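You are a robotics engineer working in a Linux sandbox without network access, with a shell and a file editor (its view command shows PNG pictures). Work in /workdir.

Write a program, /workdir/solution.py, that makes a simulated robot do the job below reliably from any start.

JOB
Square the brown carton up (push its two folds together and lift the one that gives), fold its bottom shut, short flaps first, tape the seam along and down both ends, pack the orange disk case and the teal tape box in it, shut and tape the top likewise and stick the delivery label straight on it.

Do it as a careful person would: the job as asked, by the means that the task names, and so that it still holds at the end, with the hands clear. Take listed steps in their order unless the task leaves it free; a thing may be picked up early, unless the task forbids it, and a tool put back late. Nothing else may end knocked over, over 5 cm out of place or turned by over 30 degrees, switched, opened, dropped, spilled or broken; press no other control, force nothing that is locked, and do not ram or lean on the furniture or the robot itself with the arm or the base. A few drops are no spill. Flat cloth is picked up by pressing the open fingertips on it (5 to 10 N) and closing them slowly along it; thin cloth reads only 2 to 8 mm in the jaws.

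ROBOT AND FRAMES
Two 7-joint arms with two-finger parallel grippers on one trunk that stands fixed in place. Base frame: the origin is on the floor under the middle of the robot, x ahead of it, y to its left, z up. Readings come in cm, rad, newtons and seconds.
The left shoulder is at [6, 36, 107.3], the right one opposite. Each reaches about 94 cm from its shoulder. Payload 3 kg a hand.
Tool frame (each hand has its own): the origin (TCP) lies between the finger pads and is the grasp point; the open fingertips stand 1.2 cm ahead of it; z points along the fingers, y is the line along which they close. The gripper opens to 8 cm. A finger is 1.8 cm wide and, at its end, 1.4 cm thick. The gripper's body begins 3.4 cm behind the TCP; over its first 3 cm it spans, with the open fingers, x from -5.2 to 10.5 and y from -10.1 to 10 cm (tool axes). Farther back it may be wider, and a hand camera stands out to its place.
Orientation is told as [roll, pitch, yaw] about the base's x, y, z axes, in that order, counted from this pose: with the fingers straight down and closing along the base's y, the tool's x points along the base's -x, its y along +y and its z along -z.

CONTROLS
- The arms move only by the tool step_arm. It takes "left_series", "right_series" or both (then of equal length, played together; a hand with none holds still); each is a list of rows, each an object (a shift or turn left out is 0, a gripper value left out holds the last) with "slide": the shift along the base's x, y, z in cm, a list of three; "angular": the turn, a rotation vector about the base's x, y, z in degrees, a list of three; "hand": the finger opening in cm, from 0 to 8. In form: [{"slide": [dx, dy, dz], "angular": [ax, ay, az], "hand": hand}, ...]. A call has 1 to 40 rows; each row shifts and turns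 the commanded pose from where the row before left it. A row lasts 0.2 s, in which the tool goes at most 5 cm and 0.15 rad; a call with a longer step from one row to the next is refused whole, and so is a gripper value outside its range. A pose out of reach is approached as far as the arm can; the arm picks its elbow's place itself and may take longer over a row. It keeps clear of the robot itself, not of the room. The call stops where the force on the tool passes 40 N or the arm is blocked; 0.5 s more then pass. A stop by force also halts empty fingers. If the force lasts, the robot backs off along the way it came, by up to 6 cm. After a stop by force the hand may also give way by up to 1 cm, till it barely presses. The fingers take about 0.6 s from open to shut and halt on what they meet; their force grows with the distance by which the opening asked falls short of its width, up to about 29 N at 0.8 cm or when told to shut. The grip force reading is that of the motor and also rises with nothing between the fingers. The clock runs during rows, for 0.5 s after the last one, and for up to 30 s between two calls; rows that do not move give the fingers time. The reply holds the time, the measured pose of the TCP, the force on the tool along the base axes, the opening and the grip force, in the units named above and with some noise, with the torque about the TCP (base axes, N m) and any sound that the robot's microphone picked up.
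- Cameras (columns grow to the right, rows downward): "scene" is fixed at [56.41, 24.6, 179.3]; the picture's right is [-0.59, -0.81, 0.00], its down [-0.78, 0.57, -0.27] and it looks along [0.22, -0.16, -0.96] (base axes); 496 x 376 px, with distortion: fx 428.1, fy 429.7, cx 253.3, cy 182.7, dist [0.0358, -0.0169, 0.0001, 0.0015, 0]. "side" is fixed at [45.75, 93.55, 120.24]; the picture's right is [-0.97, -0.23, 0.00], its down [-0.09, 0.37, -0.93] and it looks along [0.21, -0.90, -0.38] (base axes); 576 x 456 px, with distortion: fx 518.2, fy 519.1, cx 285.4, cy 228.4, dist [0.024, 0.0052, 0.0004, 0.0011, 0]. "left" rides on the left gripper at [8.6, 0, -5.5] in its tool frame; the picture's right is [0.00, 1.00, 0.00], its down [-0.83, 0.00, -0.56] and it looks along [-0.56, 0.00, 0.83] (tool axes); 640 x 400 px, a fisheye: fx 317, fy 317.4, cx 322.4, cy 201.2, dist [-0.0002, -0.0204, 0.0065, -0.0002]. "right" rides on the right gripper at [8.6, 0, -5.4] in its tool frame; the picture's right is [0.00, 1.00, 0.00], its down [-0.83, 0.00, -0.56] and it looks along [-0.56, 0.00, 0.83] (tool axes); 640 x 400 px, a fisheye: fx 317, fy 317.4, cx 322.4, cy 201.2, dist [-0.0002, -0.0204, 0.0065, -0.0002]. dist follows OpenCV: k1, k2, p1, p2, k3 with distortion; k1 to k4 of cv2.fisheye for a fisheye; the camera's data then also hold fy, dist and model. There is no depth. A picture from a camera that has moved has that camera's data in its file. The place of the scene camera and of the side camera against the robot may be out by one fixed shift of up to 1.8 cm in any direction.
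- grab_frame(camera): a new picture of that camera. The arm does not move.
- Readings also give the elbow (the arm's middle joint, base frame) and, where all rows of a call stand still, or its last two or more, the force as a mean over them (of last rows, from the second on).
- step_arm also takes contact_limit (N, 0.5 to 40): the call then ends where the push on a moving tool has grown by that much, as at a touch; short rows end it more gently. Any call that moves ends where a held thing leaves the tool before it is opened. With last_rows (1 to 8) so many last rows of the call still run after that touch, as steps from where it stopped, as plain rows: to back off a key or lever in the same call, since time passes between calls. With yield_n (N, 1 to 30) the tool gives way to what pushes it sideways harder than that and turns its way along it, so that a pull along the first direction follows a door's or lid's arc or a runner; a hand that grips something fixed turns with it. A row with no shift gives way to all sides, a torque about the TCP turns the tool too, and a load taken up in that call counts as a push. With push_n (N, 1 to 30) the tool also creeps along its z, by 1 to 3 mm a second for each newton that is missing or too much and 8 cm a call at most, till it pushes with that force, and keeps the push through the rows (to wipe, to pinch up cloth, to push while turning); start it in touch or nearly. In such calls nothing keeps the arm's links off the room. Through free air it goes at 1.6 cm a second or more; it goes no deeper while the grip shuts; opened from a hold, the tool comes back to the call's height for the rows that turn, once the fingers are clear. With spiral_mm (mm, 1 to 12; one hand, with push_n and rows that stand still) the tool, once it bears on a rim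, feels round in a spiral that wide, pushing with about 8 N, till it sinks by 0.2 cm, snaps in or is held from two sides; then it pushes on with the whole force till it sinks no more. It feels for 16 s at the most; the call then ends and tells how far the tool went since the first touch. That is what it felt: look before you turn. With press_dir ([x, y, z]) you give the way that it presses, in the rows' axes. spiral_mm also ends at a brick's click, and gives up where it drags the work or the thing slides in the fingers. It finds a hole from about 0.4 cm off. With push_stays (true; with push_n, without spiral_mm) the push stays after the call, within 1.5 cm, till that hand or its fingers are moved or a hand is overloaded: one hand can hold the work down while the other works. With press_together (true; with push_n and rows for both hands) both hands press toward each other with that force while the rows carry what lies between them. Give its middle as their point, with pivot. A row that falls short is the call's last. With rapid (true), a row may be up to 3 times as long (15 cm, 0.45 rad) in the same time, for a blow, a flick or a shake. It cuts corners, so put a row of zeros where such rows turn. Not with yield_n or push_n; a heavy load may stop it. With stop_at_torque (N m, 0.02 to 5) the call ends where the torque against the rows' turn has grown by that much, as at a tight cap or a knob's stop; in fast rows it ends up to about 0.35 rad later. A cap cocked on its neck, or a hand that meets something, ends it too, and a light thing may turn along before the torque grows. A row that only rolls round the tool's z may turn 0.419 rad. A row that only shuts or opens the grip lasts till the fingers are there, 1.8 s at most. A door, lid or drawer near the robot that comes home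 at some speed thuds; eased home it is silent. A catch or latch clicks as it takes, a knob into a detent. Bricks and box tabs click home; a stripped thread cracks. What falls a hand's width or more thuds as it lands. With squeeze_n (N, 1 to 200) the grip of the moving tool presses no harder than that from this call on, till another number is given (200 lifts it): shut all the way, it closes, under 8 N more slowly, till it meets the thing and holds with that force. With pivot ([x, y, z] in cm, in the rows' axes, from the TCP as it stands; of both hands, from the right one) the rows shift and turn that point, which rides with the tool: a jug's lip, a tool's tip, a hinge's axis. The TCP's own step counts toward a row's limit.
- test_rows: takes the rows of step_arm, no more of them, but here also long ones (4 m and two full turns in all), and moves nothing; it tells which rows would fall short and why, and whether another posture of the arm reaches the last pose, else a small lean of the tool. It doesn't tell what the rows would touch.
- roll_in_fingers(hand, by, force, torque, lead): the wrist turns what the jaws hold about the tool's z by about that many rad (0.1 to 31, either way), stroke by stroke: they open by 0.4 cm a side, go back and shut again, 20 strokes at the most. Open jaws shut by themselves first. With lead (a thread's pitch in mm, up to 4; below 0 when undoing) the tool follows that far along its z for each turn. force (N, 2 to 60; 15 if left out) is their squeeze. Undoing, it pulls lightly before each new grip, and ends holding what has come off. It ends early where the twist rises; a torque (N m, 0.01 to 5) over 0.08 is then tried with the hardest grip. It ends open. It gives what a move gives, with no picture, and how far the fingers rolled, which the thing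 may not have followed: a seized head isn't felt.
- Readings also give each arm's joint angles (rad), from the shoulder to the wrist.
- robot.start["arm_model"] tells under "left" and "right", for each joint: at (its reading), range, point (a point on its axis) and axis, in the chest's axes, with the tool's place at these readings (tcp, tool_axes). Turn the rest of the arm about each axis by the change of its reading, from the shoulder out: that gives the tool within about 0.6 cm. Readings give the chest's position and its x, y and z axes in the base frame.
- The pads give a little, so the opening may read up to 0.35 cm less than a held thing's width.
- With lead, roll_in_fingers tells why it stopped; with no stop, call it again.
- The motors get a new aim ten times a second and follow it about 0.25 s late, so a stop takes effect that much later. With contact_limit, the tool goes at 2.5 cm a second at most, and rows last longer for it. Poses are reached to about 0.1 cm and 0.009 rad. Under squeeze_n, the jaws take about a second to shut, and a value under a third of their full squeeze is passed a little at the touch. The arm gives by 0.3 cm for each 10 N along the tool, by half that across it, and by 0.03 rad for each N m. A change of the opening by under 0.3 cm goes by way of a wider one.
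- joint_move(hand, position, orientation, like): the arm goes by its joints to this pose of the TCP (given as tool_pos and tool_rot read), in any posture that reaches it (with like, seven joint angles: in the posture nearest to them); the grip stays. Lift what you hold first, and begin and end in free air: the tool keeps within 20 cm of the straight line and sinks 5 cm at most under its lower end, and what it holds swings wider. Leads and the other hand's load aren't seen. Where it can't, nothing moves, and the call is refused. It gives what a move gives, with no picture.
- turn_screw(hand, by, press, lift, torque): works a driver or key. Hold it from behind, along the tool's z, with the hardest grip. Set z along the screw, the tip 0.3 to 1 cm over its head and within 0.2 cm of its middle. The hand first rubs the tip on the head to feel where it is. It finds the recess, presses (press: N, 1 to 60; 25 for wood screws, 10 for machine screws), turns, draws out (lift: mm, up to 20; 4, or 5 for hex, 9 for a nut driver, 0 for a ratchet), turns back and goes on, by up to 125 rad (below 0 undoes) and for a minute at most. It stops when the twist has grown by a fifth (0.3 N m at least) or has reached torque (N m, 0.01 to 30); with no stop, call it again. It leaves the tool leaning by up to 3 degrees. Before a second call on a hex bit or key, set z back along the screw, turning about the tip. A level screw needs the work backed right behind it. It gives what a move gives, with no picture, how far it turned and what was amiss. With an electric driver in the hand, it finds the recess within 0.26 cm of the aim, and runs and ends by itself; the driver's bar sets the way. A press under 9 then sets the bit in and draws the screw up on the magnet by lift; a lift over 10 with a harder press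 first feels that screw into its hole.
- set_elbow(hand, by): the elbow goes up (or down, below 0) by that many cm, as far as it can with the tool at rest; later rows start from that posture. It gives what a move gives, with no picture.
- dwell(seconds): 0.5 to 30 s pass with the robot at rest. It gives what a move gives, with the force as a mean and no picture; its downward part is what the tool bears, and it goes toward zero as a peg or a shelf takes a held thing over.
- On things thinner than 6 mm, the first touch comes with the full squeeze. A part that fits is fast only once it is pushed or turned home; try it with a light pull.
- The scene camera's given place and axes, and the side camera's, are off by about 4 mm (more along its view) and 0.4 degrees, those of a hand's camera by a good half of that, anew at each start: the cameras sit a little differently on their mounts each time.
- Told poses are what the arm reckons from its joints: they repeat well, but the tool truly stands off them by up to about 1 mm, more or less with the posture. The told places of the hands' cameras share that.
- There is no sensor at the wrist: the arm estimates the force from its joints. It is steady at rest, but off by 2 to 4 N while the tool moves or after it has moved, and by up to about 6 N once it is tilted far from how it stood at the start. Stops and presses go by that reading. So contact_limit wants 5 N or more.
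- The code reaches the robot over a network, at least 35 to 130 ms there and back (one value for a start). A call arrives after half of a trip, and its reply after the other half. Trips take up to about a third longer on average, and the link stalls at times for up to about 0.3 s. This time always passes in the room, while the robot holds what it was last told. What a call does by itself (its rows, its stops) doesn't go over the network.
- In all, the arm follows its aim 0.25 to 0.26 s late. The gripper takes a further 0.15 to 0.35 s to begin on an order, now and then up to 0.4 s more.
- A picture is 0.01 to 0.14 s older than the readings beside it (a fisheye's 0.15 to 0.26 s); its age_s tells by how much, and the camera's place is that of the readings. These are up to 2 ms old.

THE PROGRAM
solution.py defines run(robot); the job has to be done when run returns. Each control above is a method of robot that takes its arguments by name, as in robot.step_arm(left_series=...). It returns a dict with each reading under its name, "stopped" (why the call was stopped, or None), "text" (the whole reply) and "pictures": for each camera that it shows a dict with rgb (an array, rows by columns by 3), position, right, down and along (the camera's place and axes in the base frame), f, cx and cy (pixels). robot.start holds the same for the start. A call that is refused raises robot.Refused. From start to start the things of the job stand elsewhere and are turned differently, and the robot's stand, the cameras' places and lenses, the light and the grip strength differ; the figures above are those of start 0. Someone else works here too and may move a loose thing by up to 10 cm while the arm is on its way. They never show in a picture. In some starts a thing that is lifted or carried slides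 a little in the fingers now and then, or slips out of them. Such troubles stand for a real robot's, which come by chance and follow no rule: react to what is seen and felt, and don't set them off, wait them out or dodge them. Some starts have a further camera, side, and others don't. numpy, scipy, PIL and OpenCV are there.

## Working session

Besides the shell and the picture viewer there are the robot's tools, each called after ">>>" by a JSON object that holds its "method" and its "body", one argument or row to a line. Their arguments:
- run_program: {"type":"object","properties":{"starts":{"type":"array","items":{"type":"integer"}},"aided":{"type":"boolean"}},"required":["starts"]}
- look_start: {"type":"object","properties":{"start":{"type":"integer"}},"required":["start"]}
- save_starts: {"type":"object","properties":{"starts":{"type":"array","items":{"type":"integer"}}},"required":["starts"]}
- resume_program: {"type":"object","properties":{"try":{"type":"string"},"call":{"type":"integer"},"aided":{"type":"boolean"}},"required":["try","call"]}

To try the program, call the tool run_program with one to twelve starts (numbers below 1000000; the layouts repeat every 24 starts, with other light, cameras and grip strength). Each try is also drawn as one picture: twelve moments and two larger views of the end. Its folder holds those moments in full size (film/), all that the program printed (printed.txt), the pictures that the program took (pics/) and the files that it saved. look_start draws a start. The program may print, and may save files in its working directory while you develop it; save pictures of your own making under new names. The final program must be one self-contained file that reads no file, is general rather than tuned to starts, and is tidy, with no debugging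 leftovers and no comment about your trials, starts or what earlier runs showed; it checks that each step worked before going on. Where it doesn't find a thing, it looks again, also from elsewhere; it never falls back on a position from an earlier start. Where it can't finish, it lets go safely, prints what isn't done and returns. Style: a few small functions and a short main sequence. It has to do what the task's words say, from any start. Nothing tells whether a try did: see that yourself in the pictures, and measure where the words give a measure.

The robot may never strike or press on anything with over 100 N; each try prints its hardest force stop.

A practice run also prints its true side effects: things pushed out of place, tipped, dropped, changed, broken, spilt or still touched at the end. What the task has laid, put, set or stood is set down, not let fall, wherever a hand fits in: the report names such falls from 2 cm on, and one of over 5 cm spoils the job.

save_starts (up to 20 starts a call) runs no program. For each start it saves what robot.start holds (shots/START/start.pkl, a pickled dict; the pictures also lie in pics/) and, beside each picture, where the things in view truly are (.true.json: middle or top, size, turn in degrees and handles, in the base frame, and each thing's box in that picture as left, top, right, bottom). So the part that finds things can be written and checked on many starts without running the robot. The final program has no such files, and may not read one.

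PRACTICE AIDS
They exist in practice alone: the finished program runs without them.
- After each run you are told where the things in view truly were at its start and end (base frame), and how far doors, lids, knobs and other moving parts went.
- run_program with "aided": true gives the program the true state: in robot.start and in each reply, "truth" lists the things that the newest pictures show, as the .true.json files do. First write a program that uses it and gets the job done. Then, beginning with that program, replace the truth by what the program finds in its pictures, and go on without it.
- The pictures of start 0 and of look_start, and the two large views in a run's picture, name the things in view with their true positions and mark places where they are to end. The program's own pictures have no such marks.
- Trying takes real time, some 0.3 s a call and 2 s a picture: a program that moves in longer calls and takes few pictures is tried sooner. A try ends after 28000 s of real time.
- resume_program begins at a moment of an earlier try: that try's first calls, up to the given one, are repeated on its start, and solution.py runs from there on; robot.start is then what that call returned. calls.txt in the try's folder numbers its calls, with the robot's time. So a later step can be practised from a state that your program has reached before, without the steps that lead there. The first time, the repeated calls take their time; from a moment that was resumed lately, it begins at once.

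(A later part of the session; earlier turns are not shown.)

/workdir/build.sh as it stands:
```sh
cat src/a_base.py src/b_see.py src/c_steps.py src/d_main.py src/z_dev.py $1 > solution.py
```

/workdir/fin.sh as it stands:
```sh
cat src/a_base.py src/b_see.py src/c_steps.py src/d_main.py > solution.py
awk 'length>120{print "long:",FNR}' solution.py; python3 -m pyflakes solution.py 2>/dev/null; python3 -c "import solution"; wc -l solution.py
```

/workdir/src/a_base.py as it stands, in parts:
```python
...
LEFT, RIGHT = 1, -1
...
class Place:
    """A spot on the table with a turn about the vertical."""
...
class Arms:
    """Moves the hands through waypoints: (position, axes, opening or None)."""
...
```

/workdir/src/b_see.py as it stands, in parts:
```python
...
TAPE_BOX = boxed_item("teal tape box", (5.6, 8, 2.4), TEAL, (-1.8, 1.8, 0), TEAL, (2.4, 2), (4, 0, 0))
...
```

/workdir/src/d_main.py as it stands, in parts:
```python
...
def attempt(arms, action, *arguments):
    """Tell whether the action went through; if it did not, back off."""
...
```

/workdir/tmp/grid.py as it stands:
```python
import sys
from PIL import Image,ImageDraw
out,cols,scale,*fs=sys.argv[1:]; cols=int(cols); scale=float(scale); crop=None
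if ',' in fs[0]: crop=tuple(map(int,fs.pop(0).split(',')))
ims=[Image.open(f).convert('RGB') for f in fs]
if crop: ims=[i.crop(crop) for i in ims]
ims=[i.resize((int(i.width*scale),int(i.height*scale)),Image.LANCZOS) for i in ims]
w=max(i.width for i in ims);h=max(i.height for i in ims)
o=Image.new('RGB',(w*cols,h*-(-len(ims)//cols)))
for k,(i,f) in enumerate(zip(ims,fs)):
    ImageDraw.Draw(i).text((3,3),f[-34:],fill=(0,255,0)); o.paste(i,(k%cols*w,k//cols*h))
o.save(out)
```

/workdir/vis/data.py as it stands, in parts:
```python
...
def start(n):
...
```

>>> {"method": "resume_program", "body": {
  "try": "083_start93",
  "call": 23
}}

```text
start 93: the program ran to its end; ended at 87 s after 13 calls; force stops 0; side effects: none; picture: runs/086_start93/film.png
truly, at the start (base frame, cm): brown carton middle [66.6, -15.0, 75.2], turned -98.0 degrees; orange disk case middle [65.6, 4.2, 76.7], turned 127.0 degrees; brown carton inside top [62.4, -14.4, 82.8], turned -98.0 degrees; teal tape box middle [60.5, 16.9, 76.2], turned 28.0 degrees; delivery label middle [89.7, 13.7, 82.5], turned -119.0 degrees; brown carton back bottom flap middle [55.9, -28.6, 76.1], turned to 0.0 degrees (shut 90.0, open 0.0); brown carton right bottom flap middle [55.9, -31.7, 75.4], turned to -0.0 degrees (shut 90.0, open 0.0); brown carton back wall middle [64.4, -29.9, 76.1], turned to 178.0 degrees (shut 90.0, open 0.0); brown carton right wall middle [64.0, -32.9, 75.4], turned to 2.0 degrees (shut 90.0, open 0.0); label feeder middle [92.0, 12.5, 78.7], turned -119.0 degrees; brown carton front bottom flap middle [58.1, -13.8, 75.2], turned to 0.0 degrees (shut 90.0, open 0.0); brown carton left bottom flap middle [58.9, -10.9, 75.8], turned to 0.0 degrees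 (shut 90.0, open 0.0); brown carton back top flap middle [73.0, -31.1, 76.1], turned to 0.0 degrees (shut 90.0, open 0.0); brown carton right top flap middle [72.2, -34.0, 75.4], turned to -0.0 degrees (shut 90.0, open 0.0); brown carton left wall middle [67.0, -12.1, 75.8], turned to 2.0 degrees (shut 90.0, open 0.0); brown carton left top flap middle [75.2, -13.2, 75.8], turned to 0.0 degrees (shut 90.0, open 0.0)
truly, at the end (base frame, cm): brown carton middle [66.6, -15.0, 75.2], turned -98.0 degrees; orange disk case middle [65.6, 4.2, 76.7], turned 127.0 degrees; brown carton inside top [62.4, -14.4, 82.8], turned -98.0 degrees; teal tape box middle [59.4, 41.1, 76.2], turned -87.0 degrees; delivery label middle [89.7, 13.7, 82.5], turned -119.0 degrees; yellow t-shirt middle [73.3, 58.0, 78.0], its own corners (two of the hem, then the upper outer ends) [[65.6, 60.1, 75.2], [72.2, 55.1, 75.5], [72.1, 49.4, 75.1], [67.8, 66.9, 75.1]], the middle of its top edge [83.2, 55.5, 75.9], 18% lying open; brown carton back bottom flap middle [55.9, -28.6, 76.1], turned to 0.0 degrees (shut 90.0, open 0.0); brown carton right bottom flap middle [55.9, -31.7, 75.4], turned to -0.0 degrees (shut 90.0, open 0.0); brown carton back wall middle [64.4, -29.9, 76.1], turned to 178.0 degrees (shut 90.0, open 0.0); brown carton right wall middle [64.0, -32.9, 75.4], turned to 2.0 degrees (shut 90.0, open 0.0); brown carton front bottom flap middle [58.1, -13.8, 75.2], turned to 0.0 degrees (shut 90.0, open 0.0); brown carton left bottom flap middle [58.9, -10.9, 75.8], turned to 0.0 degrees (shut 90.0, open 0.0); brown carton back top flap middle [73.0, -31.1, 76.1], turned to 0.0 degrees (shut 90.0, open 0.0); brown carton right top flap middle [72.2, -34.0, 75.4], turned to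 -0.0 degrees (shut 90.0, open 0.0); brown carton left wall middle [67.0, -12.1, 75.8], turned to 2.0 degrees (shut 90.0, open 0.0); brown carton front top flap middle [75.2, -16.3, 75.2], turned to 0.0 degrees (shut 90.0, open 0.0)
truly, parts that move: brown carton back bottom flap turns from 90 (shut) to 0 (open) degrees: 0 at the start, 0 to 0 on the way, 0 at the end; brown carton right bottom flap turns from 90 (shut) to 0 (open) degrees: -0 at the start, -0 to -0 on the way, -0 at the end; brown carton back wall turns from 90 (shut) to 0 (open) degrees: 178 at the start, 178 to 178 on the way, 178 at the end; brown carton right wall turns from 90 (shut) to 0 (open) degrees: 2 at the start, 2 to 2 on the way, 2 at the end; brown carton front bottom flap turns from 90 (shut) to 0 (open) degrees: 0 at the start, 0 to 0 on the way, 0 at the end; brown carton left bottom flap turns from 90 (shut) to 0 (open) degrees: 0 at the start, 0 to 0 on the way, 0 at the end; brown carton back top flap turns from 90 (shut) to 0 (open) degrees: 0 at the start, 0 to 0 on the way, 0 at the end; brown carton right top flap turns from 90 (shut) to 0 (open) degrees: -0 at the start, -0 to -0 on the way, -0 at the end
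0 [59.16, 38.35, 78.72] [59.14 38.28 78.32] [-1.6, 0.0, 10.2] [-0.367, 0.503, 0.211, 2.386, -0.525, 0.012, 0.159] [27.41, 42.41, 131.1]
8 [60.62, 39.77, 78.72] [60.58 39.62 78.32] [-0.8, 0.0, 9.2] [-0.641, 0.576, 0.443, 2.313, -0.576, 0.113, -0.154] [26.9, 47.21, 129.69]
16 [59.69, 41.46, 78.72] [59.77 41.36 78.32] [-2.7, -3.2, 11.3] [-0.888, 0.641, 0.635, 2.3, -0.649, 0.218, -0.459] [25.1, 51.69, 128.68]
24 [58.08, 40.96, 78.73] [58.05 40.97 78.32] [-1.8, -4.9, 10.3] [-1.021, 0.679, 0.754, 2.321, -0.675, 0.298, -0.73] [23.59, 54.01, 128.08]
32 [58.28, 39.24, 78.75] [58.21 39.16 78.32] [2.4, -1.9, 8.1] [-1.065, 0.74, 0.836, 2.283, -0.695, 0.412, -0.969] [23.7, 55.32, 126.91]
40 [60.23, 38.95, 78.73] [60.15 38.8  78.32] [1.7, 0.7, 11.9] [-1.075, 0.836, 0.899, 2.168, -0.728, 0.581, -1.21] [24.51, 56.61, 124.68]
48 [61.07, 40.66, 78.74] [61.06 40.48 78.32] [-1.5, 0.5, 9.6] [-1.098, 0.901, 0.935, 2.077, -0.733, 0.73, -1.503] [24.59, 57.72, 123.11]
56 [59.6, 41.55, 78.72] [59.71 41.59 78.32] [-1.8, -4.8, 11.6] [-1.145, 0.923, 0.977, 2.075, -0.773, 0.834, -1.744] [23.81, 58.69, 122.7]
64 [59.6, 41.55, 78.72] [59.71 41.59 78.32] [-1.4, -5.2, 11.4] [-1.143, 0.923, 0.977, 2.075, -0.775, 0.834, -1.744] [23.79, 58.61, 122.71]
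```

```bash
cd /workdir && cat > solution.py <<'E'
import cv2
def run(robot):
    print(robot.start['text'])
    for c in ('left','scene'): cv2.imwrite(f'at_{c}.png',robot.grab_frame(camera=c)['pictures'][c]['rgb'][...,::-1])
E
```

```text
(no output)
```

>>> {"method": "resume_program", "body": {
  "try": "083_start93",
  "call": 28
}}

```text
start 93: the program ran to its end; ended at 77 s after 2 calls; force stops 1, the hardest at 40 N; side effects: delivery tape is still touched; picture: runs/087_start93/film.png
truly, at the start (base frame, cm): brown carton middle [66.6, -15.0, 75.2], turned -98.0 degrees; orange disk case middle [65.6, 4.2, 76.7], turned 127.0 degrees; brown carton inside top [62.4, -14.4, 82.8], turned -98.0 degrees; teal tape box middle [60.5, 16.9, 76.2], turned 28.0 degrees; delivery label middle [89.7, 13.7, 82.5], turned -119.0 degrees; brown carton back bottom flap middle [55.9, -28.6, 76.1], turned to 0.0 degrees (shut 90.0, open 0.0); brown carton right bottom flap middle [55.9, -31.7, 75.4], turned to -0.0 degrees (shut 90.0, open 0.0); brown carton back wall middle [64.4, -29.9, 76.1], turned to 178.0 degrees (shut 90.0, open 0.0); brown carton right wall middle [64.0, -32.9, 75.4], turned to 2.0 degrees (shut 90.0, open 0.0); label feeder middle [92.0, 12.5, 78.7], turned -119.0 degrees; brown carton front bottom flap middle [58.1, -13.8, 75.2], turned to 0.0 degrees (shut 90.0, open 0.0); brown carton left bottom flap middle [58.9, -10.9, 75.8], turned to 0.0 degrees (shut 90.0, open 0.0); brown carton back top flap middle [73.0, -31.1, 76.1], turned to 0.0 degrees (shut 90.0, open 0.0); brown carton right top flap middle [72.2, -34.0, 75.4], turned to -0.0 degrees (shut 90.0, open 0.0); brown carton left wall middle [67.0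, -12.1, 75.8], turned to 2.0 degrees (shut 90.0, open 0.0); brown carton left top flap middle [75.2, -13.2, 75.8], turned to 0.0 degrees (shut 90.0, open 0.0)
truly, at the end (base frame, cm): orange disk case middle [65.6, 4.2, 76.7], turned 127.0 degrees; brown carton inside top [62.4, -14.4, 82.8], turned -98.0 degrees; teal tape box middle [60.1, 33.9, 76.2], turned -69.0 degrees; delivery label middle [89.7, 13.7, 82.5], turned -119.0 degrees; yellow t-shirt middle [73.3, 58.0, 78.0], its own corners (two of the hem, then the upper outer ends) [[65.6, 60.1, 75.2], [72.2, 55.1, 75.5], [72.1, 49.4, 75.1], [67.8, 66.9, 75.1]], the middle of its top edge [83.2, 55.5, 75.9], 18% lying open; brown carton back bottom flap middle [55.9, -28.6, 76.1], turned to 0.0 degrees (shut 90.0, open 0.0); brown carton right bottom flap middle [55.9, -31.7, 75.4], turned to -0.0 degrees (shut 90.0, open 0.0); brown carton back wall middle [64.4, -29.9, 76.1], turned to 178.0 degrees (shut 90.0, open 0.0); brown carton right wall middle [64.0, -32.9, 75.4], turned to 2.0 degrees (shut 90.0, open 0.0); brown carton front bottom flap middle [58.1, -13.8, 75.2], turned to 0.0 degrees (shut 90.0, open 0.0); brown carton left bottom flap middle [58.9, -10.9, 75.8], turned to 0.0 degrees (shut 90.0, open 0.0); brown carton back top flap middle [73.0, -31.1, 76.1], turned to 0.0 degrees (shut 90.0, open 0.0); label feeder middle [92.0, 12.5, 78.7], turned -119.0 degrees; brown carton right top flap middle [72.2, -34.0, 75.4], turned to -0.0 degrees (shut 90.0, open 0.0); brown carton left wall middle [67.0, -12.1, 75.8], turned to 2.0 degrees (shut 90.0, open 0.0); brown carton front top flap middle [75.2, -16.3, 75.2], turned to 0.0 degrees (shut 90.0, open 0.0)
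truly, parts that move: brown carton back bottom flap turns from 90 (shut) to 0 (open) degrees: 0 at the start, 0 to 0 on the way, 0 at the end; brown carton right bottom flap turns from 90 (shut) to 0 (open) degrees: -0 at the start, -0 to -0 on the way, -0 at the end; brown carton back wall turns from 90 (shut) to 0 (open) degrees: 178 at the start, 178 to 178 on the way, 178 at the end; brown carton right wall turns from 90 (shut) to 0 (open) degrees: 2 at the start, 2 to 2 on the way, 2 at the end; brown carton front bottom flap turns from 90 (shut) to 0 (open) degrees: 0 at the start, 0 to 0 on the way, 0 at the end; brown carton left bottom flap turns from 90 (shut) to 0 (open) degrees: 0 at the start, 0 to 0 on the way, 0 at the end; brown carton back top flap turns from 90 (shut) to 0 (open) degrees: 0 at the start, 0 to 0 on the way, 0 at the end; brown carton right top flap turns from 90 (shut) to 0 (open) degrees: -0 at the start, -0 to -0 on the way, -0 at the end
time_s: 76.8
left_tool_pos: [59.88, 34.45, 78.75]
left_tool_rot: [-0.002, -0.262, -1.698]
left_contact_force: [-1.7, -1.0, 1.2]
left_wrist_torque: [0.13, -0.17, 0.06]
left_opening: 2.54
left_grip_force: 0.1
left_joint angles: [-1.012, 0.852, 0.922, 2.162, -0.733, 0.625, -1.306]
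left_elbow: [25.9, 55.49, 124.29]
right_tool_pos: [51.98, -30.08, 109.02]
right_tool_rot: [-0.007, 0.0, 0.003]
right_contact_force: [-0.1, 0.8, -0.6]
right_wrist_torque: [-0.15, 0.01, 0.01]
right_opening: 7.99
right_grip_force: 0.1
right_joint angles: [0.3, -0.269, -0.161, 2.311, -0.056, 1.098, 0.169]
right_elbow: [5.9, -37.41, 139.9]
left joints allow a turn about the tool's z of: [2.618, -4.363]
chest position: [-0.01, 0.0, 107.3]
chest axes: [[1.0, 0.0, 0.0001], [0.0, 1.0, 0.0001], [-0.0001, -0.0001, 1.0]]
stops so far: 1, the hardest at 40 N
stopped in row 30 (left hand): the force on the tool passed its limit at 40 N (the readings are from after the stop); the commanded pose is now the measured one
```

```bash
cd /workdir && python3 tmp/grid.py tmp/g.png 2 1 runs/087_start93/at_*.png; cat > ex/s1.py <<'E'
def run(robot):
    arms=Arms(robot); _f=arms.follow
    def follow(ways,**k):
        if len(ways[next(iter(ways))])<20: return _f(ways,**k)
        w=ways[LEFT]
        for i in [0,*range(50,len(w),2)]:
            try: _f({LEFT:w[i:i+2] if i else w[:50]},**k)
            finally: L=arms.readings; print(i,L['left_tool_pos'],np.round(arms.aim[LEFT][0],2),L['left_contact_force'],L['left_wrist_torque'],L['left_joint angles'])
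    arms.follow=follow
    attempt(arms,slide,TAPE_BOX,Place(60.5,16.9,208),Place(60.2,34.2,90))
E
sh build.sh ex/s1.py
```

```text
(no output)
```

View /workdir/tmp/g.png

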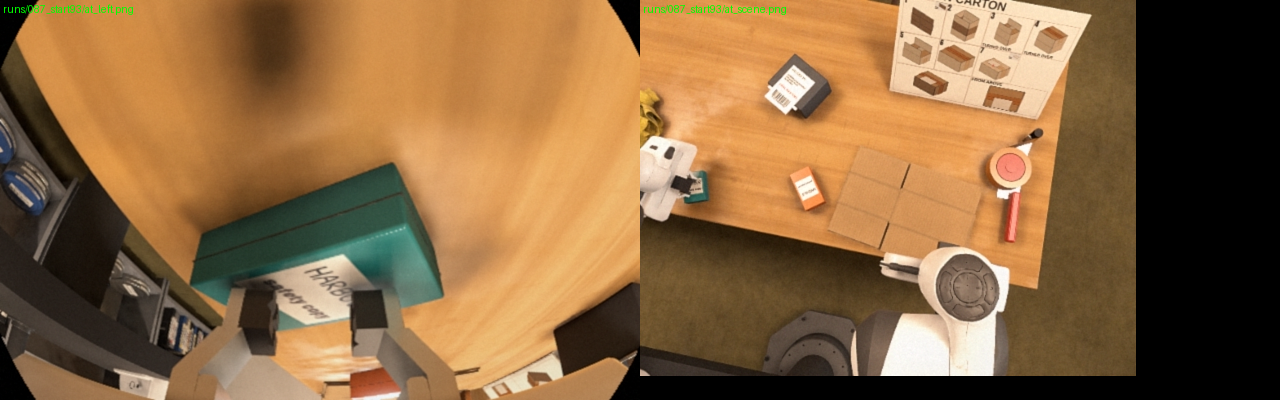

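>>> {"method": "resume_program", "body": {
  "try": "083_start93",
  "call": 23
}}

```text
start 93: the program ran to its end; ended at 85 s after 14 calls; force stops 0; side effects: none; picture: runs/088_start93/film.png
truly, at the start (base frame, cm): brown carton middle [66.6, -15.0, 75.2], turned -98.0 degrees; orange disk case middle [65.6, 4.2, 76.7], turned 127.0 degrees; brown carton inside top [62.4, -14.4, 82.8], turned -98.0 degrees; teal tape box middle [60.5, 16.9, 76.2], turned 28.0 degrees; delivery label middle [89.7, 13.7, 82.5], turned -119.0 degrees; brown carton back bottom flap middle [55.9, -28.6, 76.1], turned to 0.0 degrees (shut 90.0, open 0.0); brown carton right bottom flap middle [55.9, -31.7, 75.4], turned to -0.0 degrees (shut 90.0, open 0.0); brown carton back wall middle [64.4, -29.9, 76.1], turned to 178.0 degrees (shut 90.0, open 0.0); brown carton right wall middle [64.0, -32.9, 75.4], turned to 2.0 degrees (shut 90.0, open 0.0); label feeder middle [92.0, 12.5, 78.7], turned -119.0 degrees; brown carton front bottom flap middle [58.1, -13.8, 75.2], turned to 0.0 degrees (shut 90.0, open 0.0); brown carton left bottom flap middle [58.9, -10.9, 75.8], turned to 0.0 degrees (shut 90.0, open 0.0); brown carton back top flap middle [73.0, -31.1, 76.1], turned to 0.0 degrees (shut 90.0, open 0.0); brown carton right top flap middle [72.2, -34.0, 75.4], turned to -0.0 degrees (shut 90.0, open 0.0); brown carton left wall middle [67.0, -12.1, 75.8], turned to 2.0 degrees (shut 90.0, open 0.0); brown carton left top flap middle [75.2, -13.2, 75.8], turned to 0.0 degrees (shut 90.0, open 0.0)
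truly, at the end (base frame, cm): brown carton middle [66.6, -15.0, 75.2], turned -98.0 degrees; orange disk case middle [65.6, 4.2, 76.7], turned 127.0 degrees; brown carton inside top [62.4, -14.4, 82.8], turned -98.0 degrees; teal tape box middle [60.3, 34.1, 76.2], turned -88.0 degrees; delivery label middle [89.7, 13.7, 82.5], turned -119.0 degrees; yellow t-shirt middle [73.3, 58.0, 78.0], its own corners (two of the hem, then the upper outer ends) [[65.6, 60.1, 75.2], [72.2, 55.1, 75.5], [72.1, 49.4, 75.1], [67.8, 66.9, 75.1]], the middle of its top edge [83.2, 55.5, 75.9], 18% lying open; brown carton back bottom flap middle [55.9, -28.6, 76.1], turned to 0.0 degrees (shut 90.0, open 0.0); brown carton right bottom flap middle [55.9, -31.7, 75.4], turned to -0.0 degrees (shut 90.0, open 0.0); brown carton back wall middle [64.4, -29.9, 76.1], turned to 178.0 degrees (shut 90.0, open 0.0); brown carton right wall middle [64.0, -32.9, 75.4], turned to 2.0 degrees (shut 90.0, open 0.0); brown carton front bottom flap middle [58.1, -13.8, 75.2], turned to 0.0 degrees (shut 90.0, open 0.0); brown carton left bottom flap middle [58.9, -10.9, 75.8], turned to 0.0 degrees (shut 90.0, open 0.0); brown carton back top flap middle [73.0, -31.1, 76.1], turned to 0.0 degrees (shut 90.0, open 0.0); brown carton right top flap middle [72.2, -34.0, 75.4], turned to -0.0 degrees (shut 90.0, open 0.0); brown carton left wall middle [67.0, -12.1, 75.8], turned to 2.0 degrees (shut 90.0, open 0.0); label feeder middle [92.0, 12.5, 78.7], turned -119.0 degrees
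truly, parts that move: brown carton back bottom flap turns from 90 (shut) to 0 (open) degrees: 0 at the start, 0 to 0 on the way, 0 at the end; brown carton right bottom flap turns from 90 (shut) to 0 (open) degrees: -0 at the start, -0 to -0 on the way, -0 at the end; brown carton back wall turns from 90 (shut) to 0 (open) degrees: 178 at the start, 178 to 178 on the way, 178 at the end; brown carton right wall turns from 90 (shut) to 0 (open) degrees: 2 at the start, 2 to 2 on the way, 2 at the end; brown carton front bottom flap turns from 90 (shut) to 0 (open) degrees: 0 at the start, 0 to 0 on the way, 0 at the end; brown carton left bottom flap turns from 90 (shut) to 0 (open) degrees: 0 at the start, 0 to 0 on the way, 0 at the end; brown carton back top flap turns from 90 (shut) to 0 (open) degrees: 0 at the start, 0 to 0 on the way, 0 at the end; brown carton right top flap turns from 90 (shut) to 0 (open) degrees: -0 at the start, -0 to -0 on the way, -0 at the end
0 [59.37, 31.99, 78.74] [59.16 32.07 78.34] [2.3, -3.1, 8.2] [0.14, -0.11, 0.15] [-0.951, 0.808, 0.887, 2.208, -0.712, 0.534, -1.161]
50 [58.93, 33.6, 78.71] [58.88 33.78 78.34] [-1.6, -4.8, 9.0] [0.16, -0.07, 0.13] [-1.005, 0.826, 0.913, 2.206, -0.737, 0.576, -1.237]
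52 [60.37, 34.57, 78.74] [60.42 34.63 78.34] [-1.1, -0.4, 10.6] [0.05, -0.03, 0.1] [-1.0, 0.86, 0.918, 2.142, -0.731, 0.639, -1.325]
54 [61.78, 33.56, 78.72] [61.76 33.48 78.34] [-2.5, 2.9, 10.2] [0.19, 0.11, 0.12] [-0.962, 0.894, 0.922, 2.08, -0.73, 0.686, -1.377]
56 [61.24, 31.88, 78.72] [61.13 31.86 78.34] [2.5, -0.1, 9.8] [0.28, 0.07, 0.12] [-0.942, 0.895, 0.932, 2.089, -0.74, 0.696, -1.407]
58 [59.53, 31.85, 78.72] [59.42 31.94 78.34] [1.8, -3.5, 8.4] [0.4, 0.04, 0.09] [-0.972, 0.874, 0.946, 2.142, -0.756, 0.695, -1.452]
60 [59.05, 33.6, 78.73] [58.96 33.6  78.34] [-0.7, -3.3, 10.8] [0.48, 0.04, 0.14] [-1.014, 0.88, 0.958, 2.143, -0.756, 0.728, -1.546]
62 [60.38, 34.52, 78.71] [60.41 34.59 78.34] [-4.4, -3.3, 11.8] [0.24, -0.04, 0.07] [-1.002, 0.909, 0.958, 2.08, -0.754, 0.785, -1.639]
64 [60.38, 34.51, 78.71] [60.41 34.59 78.34] [-4.4, -3.3, 11.6] [0.21, -0.11, 0.1] [-1.002, 0.908, 0.958, 2.08, -0.754, 0.785, -1.637]
```

```bash
cd /workdir && sh fin.sh; cp solution.py tmp/final_v4.py; diff tmp/final_v3.py solution.py
```

```text
1066 solution.py
804a805
>     arms.call("set_elbow", hand=NAMES[side], by=8)  # keeps the wrist off the carton
822a824,826
>     score, _, seen = match([Picture(arms, -side)], TOP_SHUT, box, (12, 12, 45))
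>     if score > TOP_SHUT.least and not seen.near(box, 1, 2):
>         box = seen
```

>>> {"method": "run_program", "body": {
  "starts": [96,97,98,99,100,101,102,103,104,105,106,107]
}}

```text
start 96: the program ran to its end; ended at 1037 s after 457 calls; force stops 0; side effects: none; picture: runs/089_start96/film.png
truly, at the start (base frame, cm): brown carton middle [73.2, 9.9, 75.2], turned -125.0 degrees; orange disk case middle [58.1, 30.1, 76.7], turned 95.0 degrees; brown carton inside top [69.7, 12.3, 82.8], turned -125.0 degrees; teal tape box middle [72.7, 38.5, 76.2], turned -149.0 degrees; delivery label middle [89.5, 28.2, 82.5], turned -103.0 degrees; brown carton back wall middle [64.6, -2.4, 76.1], turned to 178.0 degrees (shut 90.0, open 0.0); brown carton back top flap middle [71.7, -7.4, 76.1], turned to 0.0 degrees (shut 90.0, open 0.0); brown carton back bottom flap middle [57.5, 2.5, 76.1], turned to 0.0 degrees (shut 90.0, open 0.0); brown carton right bottom flap middle [56.1, -0.2, 75.4], turned to -0.0 degrees (shut 90.0, open 0.0); brown carton front top flap middle [80.3, 5.0, 75.2], turned to 0.0 degrees (shut 90.0, open 0.0); brown carton left wall middle [74.9, 12.4, 75.8], turned to 2.0 degrees (shut 90.0, open 0.0); brown carton left top flap middle [81.7, 7.6, 75.8], turned to 0.0 degrees (shut 90.0, open 0.0); brown carton front bottom flap middle [66.1, 14.8, 75.2], turned to 0.0 degrees (shut 90.0, open 0.0); brown carton left bottom flap middle [68.1, 17.1, 75.8], turned to 0.0 degrees (shut 90.0, open 0.0); red tape gun middle [80.2, -25.8, 77.9], turned 7.0 degrees
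truly, at the end (base frame, cm): brown carton middle [66.1, -5.3, 80.0], turned -179.0 degrees; orange disk case middle [65.6, 3.4, 77.2], turned 1.0 degrees; brown carton inside top [66.0, 2.4, 75.8], turned -179.0 degrees; teal tape box middle [65.6, 3.5, 80.1], turned -179.0 degrees; delivery label middle [65.6, 5.9, 85.0], turned -89.0 degrees; brown carton back top flap middle [65.2, 6.2, 84.8], turned to 90.4 degrees (shut 90.0, open 0.0); brown carton front top flap middle [66.1, -1.5, 84.8], turned to 90.5 degrees (shut 90.0, open 0.0); brown carton right top flap middle [58.7, 2.4, 83.9], turned to 97.6 degrees (shut 90.0, open 0.0); brown carton back wall middle [65.2, 10.0, 80.0], turned to 92.6 degrees (shut 90.0, open 0.0); brown carton right wall middle [55.0, 2.2, 80.0], turned to 87.4 degrees (shut 90.0, open 0.0); brown carton left top flap middle [72.6, 2.4, 83.8], turned to 99.9 degrees (shut 90.0, open 0.0); brown carton right bottom flap middle [58.8, 2.4, 75.8], turned to 93.6 degrees (shut 90.0, open 0.0); brown carton back bottom flap middle [65.2, 6.2, 75.2], turned to 90.0 degrees (shut 90.0, open 0.0); brown carton front bottom flap middle [66.1, -1.5, 75.2], turned to 90.0 degrees (shut 90.0, open 0.0); brown carton left wall middle [76.3, 2.6, 80.0], turned to 87.4 degrees (shut 90.0, open 0.0); brown carton left bottom flap middle [72.5, 2.4, 75.5], turned to 89.7 degrees (shut 90.0, open 0.0)
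truly, parts that move: brown carton back wall turns from 90 (shut) to 0 (open) degrees: 178 at the start, 45 to 178 on the way, 92.6 at the end; brown carton back top flap turns from 90 (shut) to 0 (open) degrees: 0 at the start, -98.4 to 90.5 on the way, 90.4 at the end; brown carton back bottom flap turns from 90 (shut) to 0 (open) degrees: 0 at the start, 0 to 90.5 on the way, 90 at the end; brown carton right bottom flap turns from 90 (shut) to 0 (open) degrees: -0 at the start, -0 to 163.6 on the way, 93.6 at the end; brown carton front top flap turns from 90 (shut) to 0 (open) degrees: 0 at the start, -98.3 to 90.6 on the way, 90.5 at the end; brown carton left wall turns from 90 (shut) to 0 (open) degrees: 2 at the start, 2 to 135 on the way, 87.4 at the end; brown carton left top flap turns from 90 (shut) to 0 (open) degrees: 0 at the start, -50.3 to 168.4 on the way, 99.9 at the end; brown carton front bottom flap turns from 90 (shut) to 0 (open) degrees: 0 at the start, -2 to 90.5 on the way, 90 at the end
put_in: stopped in row 19 (left hand): the held thing left the tool; the commanded pose is now the measured one

start 97: the program ran to its end; ended at 916 s after 390 calls; force stops 0; side effects: none; picture: runs/089_start97/film.png
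truly, at the start (base frame, cm): brown carton middle [70.5, 6.5, 75.2], turned -90.0 degrees; orange disk case middle [57.6, 32.0, 76.7], turned -157.0 degrees; brown carton inside top [66.3, 6.5, 82.8], turned -90.0 degrees; teal tape box middle [69.7, 31.3, 76.2], turned 49.0 degrees; delivery label middle [89.5, 27.5, 82.5], turned -90.0 degrees; brown carton back bottom flap middle [61.9, -8.5, 76.1], turned to 0.0 degrees (shut 90.0, open 0.0); brown carton right bottom flap middle [62.3, -11.5, 75.4], turned to -0.0 degrees (shut 90.0, open 0.0); brown carton front bottom flap middle [61.9, 6.5, 75.2], turned to 0.0 degrees (shut 90.0, open 0.0); brown carton left bottom flap middle [62.3, 9.5, 75.8], turned to 0.0 degrees (shut 90.0, open 0.0); brown carton back wall middle [70.5, -8.5, 76.1], turned to 178.0 degrees (shut 90.0, open 0.0); brown carton left wall middle [70.5, 9.5, 75.8], turned to 2.0 degrees (shut 90.0, open 0.0)
truly, at the end (base frame, cm): brown carton middle [64.9, -7.7, 80.0], turned -180.0 degrees; orange disk case middle [64.5, 0.9, 77.1], turned -1.0 degrees; brown carton inside top [64.9, 0.0, 75.8], turned -180.0 degrees; teal tape box middle [64.6, 0.9, 79.9], turned 0.0 degrees; delivery label middle [64.4, 3.7, 85.0], turned -90.0 degrees; brown carton back top flap middle [64.2, 3.9, 84.8], turned to 90.4 degrees (shut 90.0, open 0.0); brown carton front top flap middle [64.9, -3.8, 84.8], turned to 90.4 degrees (shut 90.0, open 0.0); brown carton right top flap middle [57.7, 0.2, 83.9], turned to 97.8 degrees (shut 90.0, open 0.0); brown carton back wall middle [64.2, 7.7, 80.0], turned to 92.6 degrees (shut 90.0, open 0.0); brown carton right wall middle [53.9, 0.0, 80.0], turned to 87.4 degrees (shut 90.0, open 0.0); brown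 carton left top flap middle [71.5, -0.1, 83.8], turned to 98.9 degrees (shut 90.0, open 0.0); brown carton right bottom flap middle [57.7, 0.2, 75.8], turned to 93.5 degrees (shut 90.0, open 0.0); brown carton back bottom flap middle [64.2, 3.9, 75.2], turned to 90.0 degrees (shut 90.0, open 0.0); brown carton front bottom flap middle [64.9, -3.8, 75.2], turned to 90.0 degrees (shut 90.0, open 0.0); brown carton left wall middle [75.2, 0.0, 80.0], turned to 87.4 degrees (shut 90.0, open 0.0); brown carton left bottom flap middle [71.4, -0.1, 75.7], turned to 92.7 degrees (shut 90.0, open 0.0)
truly, parts that move: brown carton back bottom flap turns from 90 (shut) to 0 (open) degrees: 0 at the start, 0 to 90.5 on the way, 90 at the end; brown carton right bottom flap turns from 90 (shut) to 0 (open) degrees: -0 at the start, -0 to 163.5 on the way, 93.5 at the end; brown carton front bottom flap turns from 90 (shut) to 0 (open) degrees: 0 at the start, -2 to 90.5 on the way, 90 at the end; brown carton left bottom flap turns from 90 (shut) to 0 (open) degrees: 0 at the start, 0 to 163.2 on the way, 92.7 at the end; brown carton back wall turns from 90 (shut) to 0 (open) degrees: 178 at the start, 45 to 178 on the way, 92.6 at the end; brown carton left wall turns from 90 (shut) to 0 (open) degrees: 2 at the start, 2 to 135 on the way, 87.4 at the end; brown carton back top flap turns from 90 (shut) to 0 (open) degrees: 0 at the start, -98.5 to 90.5 on the way, 90.4 at the end; brown carton right wall turns from 90 (shut) to 0 (open) degrees: 2 at the start, 2 to 92.2 on the way, 87.4 at the end

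start 98: the program ran to its end; ended at 967 s after 401 calls; force stops 0; side effects: none; picture: runs/089_start98/film.png
truly, at the start (base frame, cm): brown carton middle [74.7, -11.5, 75.2], turned -109.0 degrees; orange disk case middle [68.5, 14.1, 76.7], turned 100.0 degrees; brown carton inside top [70.7, -10.1, 82.8], turned -109.0 degrees; teal tape box middle [80.3, 10.9, 76.2], turned -23.0 degrees; delivery label middle [92.0, 9.9, 82.5], turned -120.0 degrees; brown carton back bottom flap middle [61.8, -22.9, 76.1], turned to 0.0 degrees (shut 90.0, open 0.0); brown carton right bottom flap middle [61.2, -25.9, 75.4], turned to -0.0 degrees (shut 90.0, open 0.0); brown carton back wall middle [69.9, -25.7, 76.1], turned to 178.0 degrees (shut 90.0, open 0.0); brown carton back top flap middle [78.1, -28.4, 76.1], turned to 0.0 degrees (shut 90.0, open 0.0); brown carton front bottom flap middle [66.5, -8.7, 75.2], turned to 0.0 degrees (shut 90.0, open 0.0); brown carton left bottom flap middle [67.9, -6.0, 75.8], turned to 0.0 degrees (shut 90.0, open 0.0); brown carton left wall middle [75.7, -8.6, 75.8], turned to 2.0 degrees (shut 90.0, open 0.0); red tape gun middle [70.9, -48.3, 77.9], turned 14.0 degrees; brown carton front top flap middle [82.9, -14.2, 75.2], turned to 0.0 degrees (shut 90.0, open 0.0); brown carton left top flap middle [83.5, -11.2, 75.8], turned to 0.0 degrees (shut 90.0, open 0.0); carton leaflet middle [103.9, -25.2, 88.3], turned -84.0 degrees
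truly, at the end (base frame, cm): brown carton middle [65.5, -14.9, 80.0], turned -180.0 degrees; orange disk case middle [65.1, -6.3, 77.2], turned 0.0 degrees; brown carton inside top [65.5, -7.2, 75.8], turned -180.0 degrees; teal tape box middle [65.0, -6.3, 80.1], turned 180.0 degrees; delivery label middle [64.9, -3.5, 85.0], turned -90.0 degrees; brown carton back top flap middle [64.8, -3.4, 84.8], turned to 90.4 degrees (shut 90.0, open 0.0); brown carton front top flap middle [65.5, -11.1, 84.8], turned to 90.5 degrees (shut 90.0, open 0.0); brown carton right top flap middle [58.2, -7.1, 83.9], turned to 97.9 degrees (shut 90.0, open 0.0); brown carton back wall middle [64.8, 0.4, 80.0], turned to 92.6 degrees (shut 90.0, open 0.0); brown carton right wall middle [54.4, -7.3, 80.0], turned to 87.4 degrees (shut 90.0, open 0.0); brown carton left top flap middle [72.1, -7.3, 83.7], turned to 100.7 degrees (shut 90.0, open 0.0); brown carton right bottom flap middle [58.3, -7.1, 75.8], turned to 93.3 degrees (shut 90.0, open 0.0); brown carton back bottom flap middle [64.8, -3.4, 75.2], turned to 90.0 degrees (shut 90.0, open 0.0); brown carton front bottom flap middle [65.5, -11.1, 75.2], turned to 90.0 degrees (shut 90.0, open 0.0); brown carton left wall middle [75.8, -7.1, 80.0], turned to 87.4 degrees (shut 90.0, open 0.0); brown carton left bottom flap middle [72.0, -7.3, 75.5], turned to 89.7 degrees (shut 90.0, open 0.0)
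truly, parts that move: brown carton back bottom flap turns from 90 (shut) to 0 (open) degrees: 0 at the start, 0 to 90.5 on the way, 90 at the end; brown carton right bottom flap turns from 90 (shut) to 0 (open) degrees: -0 at the start, -0 to 162.9 on the way, 93.3 at the end; brown carton back wall turns from 90 (shut) to 0 (open) degrees: 178 at the start, 45 to 178 on the way, 92.6 at the end; brown carton back top flap turns from 90 (shut) to 0 (open) degrees: 0 at the start, -98.7 to 90.5 on the way, 90.4 at the end; brown carton front bottom flap turns from 90 (shut) to 0 (open) degrees: 0 at the start, -2 to 90.5 on the way, 90 at the end; brown carton left bottom flap turns from 90 (shut) to 0 (open) degrees: 0 at the start, 0 to 165.1 on the way, 89.7 at the end; brown carton left wall turns from 90 (shut) to 0 (open) degrees: 2 at the start, 2 to 135 on the way, 87.4 at the end; brown carton front top flap turns from 90 (shut) to 0 (open) degrees: 0 at the start, -97.6 to 90.6 on the way, 90.5 at the end

start 99: the program ran to its end; ended at 909 s after 405 calls; force stops 0; side effects: none; picture: runs/089_start99/film.png
truly, at the start (base frame, cm): brown carton middle [67.8, -18.3, 75.2], turned -69.0 degrees; orange disk case middle [62.8, 6.3, 76.7], turned -111.0 degrees; brown carton inside top [63.9, -19.8, 82.8], turned -69.0 degrees; teal tape box middle [78.0, 5.2, 76.2], turned -174.0 degrees; delivery label middle [87.1, 7.2, 82.5], turned -87.0 degrees; brown carton back bottom flap middle [65.2, -35.4, 76.1], turned to 0.0 degrees (shut 90.0, open 0.0); brown carton right bottom flap middle [66.7, -38.1, 75.4], turned to -0.0 degrees (shut 90.0, open 0.0); brown carton front bottom flap middle [59.8, -21.5, 75.2], turned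 to 0.0 degrees (shut 90.0, open 0.0); brown carton back wall middle [73.3, -32.3, 76.1], turned to 178.0 degrees (shut 90.0, open 0.0); brown carton left bottom flap middle [59.0, -18.5, 75.8], turned to 0.0 degrees (shut 90.0, open 0.0); brown carton left wall middle [66.7, -15.5, 75.8], turned to 2.0 degrees (shut 90.0, open 0.0); brown carton back top flap middle [81.3, -29.1, 76.1], turned to 0.0 degrees (shut 90.0, open 0.0); brown carton front top flap middle [75.8, -15.2, 75.2], turned to 0.0 degrees (shut 90.0, open 0.0); brown carton left top flap middle [74.4, -12.5, 75.8], turned to 0.0 degrees (shut 90.0, open 0.0); red tape gun middle [82.1, -50.1, 77.9], turned 5.0 degrees; label feeder middle [89.7, 7.3, 78.7], turned -87.0 degrees
truly, at the end (base frame, cm): brown carton middle [62.8, -15.2, 80.0], turned 173.0 degrees; orange disk case middle [63.6, -6.8, 77.1], turned 172.0 degrees; brown carton inside top [63.8, -7.6, 75.8], turned 173.0 degrees; teal tape box middle [63.6, -6.8, 80.0], turned -8.0 degrees; delivery label middle [87.1, 7.2, 82.5], turned -87.0 degrees; red tape gun middle [89.0, -49.6, 77.9], turned 5.0 degrees; carton leaflet middle [109.9, -26.7, 88.3], turned -90.0 degrees; brown carton back top flap middle [63.7, -2.9, 87.2], turned to 50.6 degrees (shut 90.0, open 0.0)
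truly, parts that move: brown carton back bottom flap turns from 90 (shut) to 0 (open) degrees: 0 at the start, 0 to 90.5 on the way, 90 at the end; brown carton right bottom flap turns from 90 (shut) to 0 (open) degrees: -0 at the start, -0 to 161.7 on the way, 92.4 at the end; brown carton front bottom flap turns from 90 (shut) to 0 (open) degrees: 0 at the start, -2 to 90.5 on the way, 90.1 at the end; brown carton back wall turns from 90 (shut) to 0 (open) degrees: 178 at the start, 45 to 178 on the way, 92.5 at the end; brown carton left bottom flap turns from 90 (shut) to 0 (open) degrees: 0 at the start, 0 to 163.3 on the way, 93.4 at the end; brown carton left wall turns from 90 (shut) to 0 (open) degrees: 2 at the start, 2 to 135 on the way, 87.5 at the end; brown carton back top flap turns from 90 (shut) to 0 (open) degrees: 0 at the start, -97.8 to 90.5 on the way, 50.6 at the end; brown carton front top flap turns from 90 (shut) to 0 (open) degrees: 0 at the start, -98.5 to 90.6 on the way, 50.4 at the end
put_in: stopped in row 10 (left hand): the held thing left the tool; the commanded pose is now the measured one
tape_seam: the tape did not catch
take_gun: a hand fell short of its pose
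take_gun: a hand fell short of its pose
take_gun: a hand fell short of its pose
take_gun: a hand fell short of its pose
take_gun: a hand fell short of its pose
take_gun: a hand fell short of its pose
Stopped: the tape gun is not back in its place. Not done: tape the top, stick the label on.

start 100: the program ran to its end; ended at 1203 s after 514 calls; force stops 0; side effects: none; picture: runs/089_start100/film.png
truly, at the start (base frame, cm): brown carton middle [70.3, -12.7, 75.2], turned -62.0 degrees; orange disk case middle [61.5, 6.6, 76.7], turned 76.0 degrees; brown carton inside top [66.6, -14.7, 82.8], turned -62.0 degrees; teal tape box middle [65.2, 16.6, 76.2], turned -12.0 degrees; delivery label middle [87.0, 8.3, 82.5], turned -77.0 degrees; brown carton left bottom flap middle [61.6, -13.9, 75.8], turned to 0.0 degrees (shut 90.0, open 0.0); brown carton front bottom flap middle [62.7, -16.8, 75.2], turned to 0.0 degrees (shut 90.0, open 0.0); brown carton back bottom flap middle [69.7, -30.0, 76.1], turned to 0.0 degrees (shut 90.0, open 0.0); brown carton left wall middle [68.9, -10.1, 75.8], turned to 2.0 degrees (shut 90.0, open 0.0); brown carton back wall middle [77.4, -26.0, 76.1], turned to 178.0 degrees (shut 90.0, open 0.0); brown carton left top flap middle [76.2, -6.2, 75.8], turned to 0.0 degrees (shut 90.0, open 0.0); brown carton front top flap middle [77.9, -8.7, 75.2], turned to 0.0 degrees (shut 90.0, open 0.0); red tape gun middle [70.0, -46.7, 77.9], turned 1.0 degrees; brown carton back top flap middle [85.0, -21.9, 76.1], turned to 0.0 degrees (shut 90.0, open 0.0); label feeder middle [89.6, 8.9, 78.7], turned -77.0 degrees
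truly, at the end (base frame, cm): brown carton middle [65.5, -18.2, 80.0], turned 179.0 degrees; orange disk case middle [65.3, -9.7, 77.1], turned 0.0 degrees; brown carton inside top [65.6, -10.5, 75.8], turned 179.0 degrees; teal tape box middle [65.3, -9.6, 80.0], turned 180.0 degrees; delivery label middle [65.1, -6.9, 85.0], turned -91.0 degrees; brown carton back top flap middle [65.0, -6.6, 84.8], turned to 90.3 degrees (shut 90.0, open 0.0); brown carton front top flap middle [65.6, -14.4, 84.8], turned to 90.4 degrees (shut 90.0, open 0.0); brown carton right top flap middle [58.4, -10.3, 83.9], turned to 97.4 degrees (shut 90.0, open 0.0); brown carton back wall middle [65.0, -2.8, 80.0], turned to 92.6 degrees (shut 90.0, open 0.0); brown carton right wall middle [54.6, -10.4, 80.0], turned to 87.4 degrees (shut 90.0, open 0.0); brown carton left top flap middle [72.2, -10.7, 83.9], turned to 98.5 degrees (shut 90.0, open 0.0); brown carton back bottom flap middle [65.0, -6.6, 75.2], turned to 89.9 degrees (shut 90.0, open 0.0); brown carton front bottom flap middle [65.6, -14.4, 75.2], turned to 89.9 degrees (shut 90.0, open 0.0); brown carton left wall middle [76.0, -10.6, 80.0], turned to 87.4 degrees (shut 90.0, open 0.0); brown carton left bottom flap middle [72.2, -10.7, 75.7], turned to 91.3 degrees (shut 90.0, open 0.0); red tape gun middle [70.5, -46.7, 77.9], turned 2.0 degrees
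truly, parts that move: brown carton left bottom flap turns from 90 (shut) to 0 (open) degrees: 0 at the start, 0 to 164.9 on the way, 91.3 at the end; brown carton front bottom flap turns from 90 (shut) to 0 (open) degrees: 0 at the start, -2 to 90.5 on the way, 89.9 at the end; brown carton back bottom flap turns from 90 (shut) to 0 (open) degrees: 0 at the start, 0 to 90.5 on the way, 89.9 at the end; brown carton left wall turns from 90 (shut) to 0 (open) degrees: 2 at the start, 2 to 135 on the way, 87.4 at the end; brown carton back wall turns from 90 (shut) to 0 (open) degrees: 178 at the start, 45 to 178 on the way, 92.6 at the end; brown carton left top flap turns from 90 (shut) to 0 (open) degrees: 0 at the start, -51.3 to 166.3 on the way, 98.5 at the end; brown carton front top flap turns from 90 (shut) to 0 (open) degrees: 0 at the start, -98.8 to 90.6 on the way, 90.4 at the end; brown carton back top flap turns from 90 (shut) to 0 (open) degrees: 0 at the start, -96.7 to 90.5 on the way, 90.3 at the end
put_back: stopped in row 26 (right hand): the held thing left the tool; the commanded pose is now the measured one
tape_seam: stopped in row 15 (right hand): the held thing left the tool; the commanded pose is now the measured one

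start 101: the program ran to its end; ended at 932 s after 394 calls; force stops 0; side effects: none; picture: runs/089_start101/film.png
truly, at the start (base frame, cm): brown carton middle [65.8, -7.1, 75.2], turned -60.0 degrees; orange disk case middle [59.6, 12.2, 76.7], turned -75.0 degrees; brown carton inside top [62.1, -9.2, 82.8], turned -60.0 degrees; teal tape box middle [80.8, 11.1, 76.2], turned 7.0 degrees; delivery label middle [90.1, 17.7, 82.5], turned -79.0 degrees; brown carton back bottom flap middle [65.9, -24.4, 76.1], turned to 0.0 degrees (shut 90.0, open 0.0); brown carton front bottom flap middle [58.3, -11.5, 75.2], turned to 0.0 degrees (shut 90.0, open 0.0); brown carton back wall middle [73.3, -20.0, 76.1], turned to 178.0 degrees (shut 90.0, open 0.0); brown carton left bottom flap middle [57.1, -8.7, 75.8], turned to 0.0 degrees (shut 90.0, open 0.0); brown carton left wall middle [64.2, -4.5, 75.8], turned to 2.0 degrees (shut 90.0, open 0.0); brown carton back top flap middle [80.8, -15.6, 76.1], turned to 0.0 degrees (shut 90.0, open 0.0); brown carton front top flap middle [73.2, -2.7, 75.2], turned to 0.0 degrees (shut 90.0, open 0.0); brown carton left top flap middle [71.3, -0.3, 75.8], turned to 0.0 degrees (shut 90.0, open 0.0); red tape gun middle [79.4, -37.2, 77.9], turned 11.0 degrees
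truly, at the end (base frame, cm): brown carton middle [66.1, -14.9, 80.0], turned -179.0 degrees; orange disk case middle [65.6, -6.1, 77.0], turned -179.0 degrees; brown carton inside top [65.9, -7.2, 75.8], turned -179.0 degrees; teal tape box middle [65.7, -6.2, 79.9], turned -179.0 degrees; delivery label middle [65.5, -3.5, 85.0], turned -89.0 degrees; brown carton back top flap middle [65.2, -3.4, 84.8], turned to 90.4 degrees (shut 90.0, open 0.0); brown carton front top flap middle [66.0, -11.1, 84.8], turned to 90.4 degrees (shut 90.0, open 0.0); brown carton right top flap middle [58.7, -7.2, 83.9], turned to 97.5 degrees (shut 90.0, open 0.0); brown carton back wall middle [65.2, 0.4, 80.0], turned to 92.6 degrees (shut 90.0, open 0.0); brown carton right wall middle [54.9, -7.4, 80.0], turned to 87.4 degrees (shut 90.0, open 0.0); brown carton left top flap middle [72.5, -7.3, 83.8], turned to 99.6 degrees (shut 90.0, open 0.0); brown carton back bottom flap middle [65.2, -3.4, 75.2], turned to 90.0 degrees (shut 90.0, open 0.0); brown carton front bottom flap middle [66.0, -11.1, 75.2], turned to 90.0 degrees (shut 90.0, open 0.0); brown carton left wall middle [76.3, -7.0, 80.0], turned to 87.4 degrees (shut 90.0, open 0.0); brown carton left bottom flap middle [72.5, -7.3, 75.9], turned to 94.6 degrees (shut 90.0, open 0.0); red tape gun middle [79.7, -36.7, 77.9], turned 11.0 degrees
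truly, parts that move: brown carton back bottom flap turns from 90 (shut) to 0 (open) degrees: 0 at the start, 0 to 90.6 on the way, 90 at the end; brown carton front bottom flap turns from 90 (shut) to 0 (open) degrees: 0 at the start, -2 to 90.5 on the way, 90 at the end; brown carton back wall turns from 90 (shut) to 0 (open) degrees: 178 at the start, 45 to 178 on the way, 92.6 at the end; brown carton left bottom flap turns from 90 (shut) to 0 (open) degrees: 0 at the start, 0 to 165.1 on the way, 94.6 at the end; brown carton left wall turns from 90 (shut) to 0 (open) degrees: 2 at the start, 2 to 135 on the way, 87.4 at the end; brown carton back top flap turns from 90 (shut) to 0 (open) degrees: 0 at the start, -99.3 to 90.5 on the way, 90.4 at the end; brown carton front top flap turns from 90 (shut) to 0 (open) degrees: 0 at the start, -98.3 to 90.6 on the way, 90.4 at the end; brown carton left top flap turns from 90 (shut) to 0 (open) degrees: 0 at the start, -47.4 to 167.7 on the way, 99.6 at the end

start 102: the program ran to its end; ended at 1337 s after 572 calls; force stops 0; side effects: none; picture: runs/089_start102/film.png
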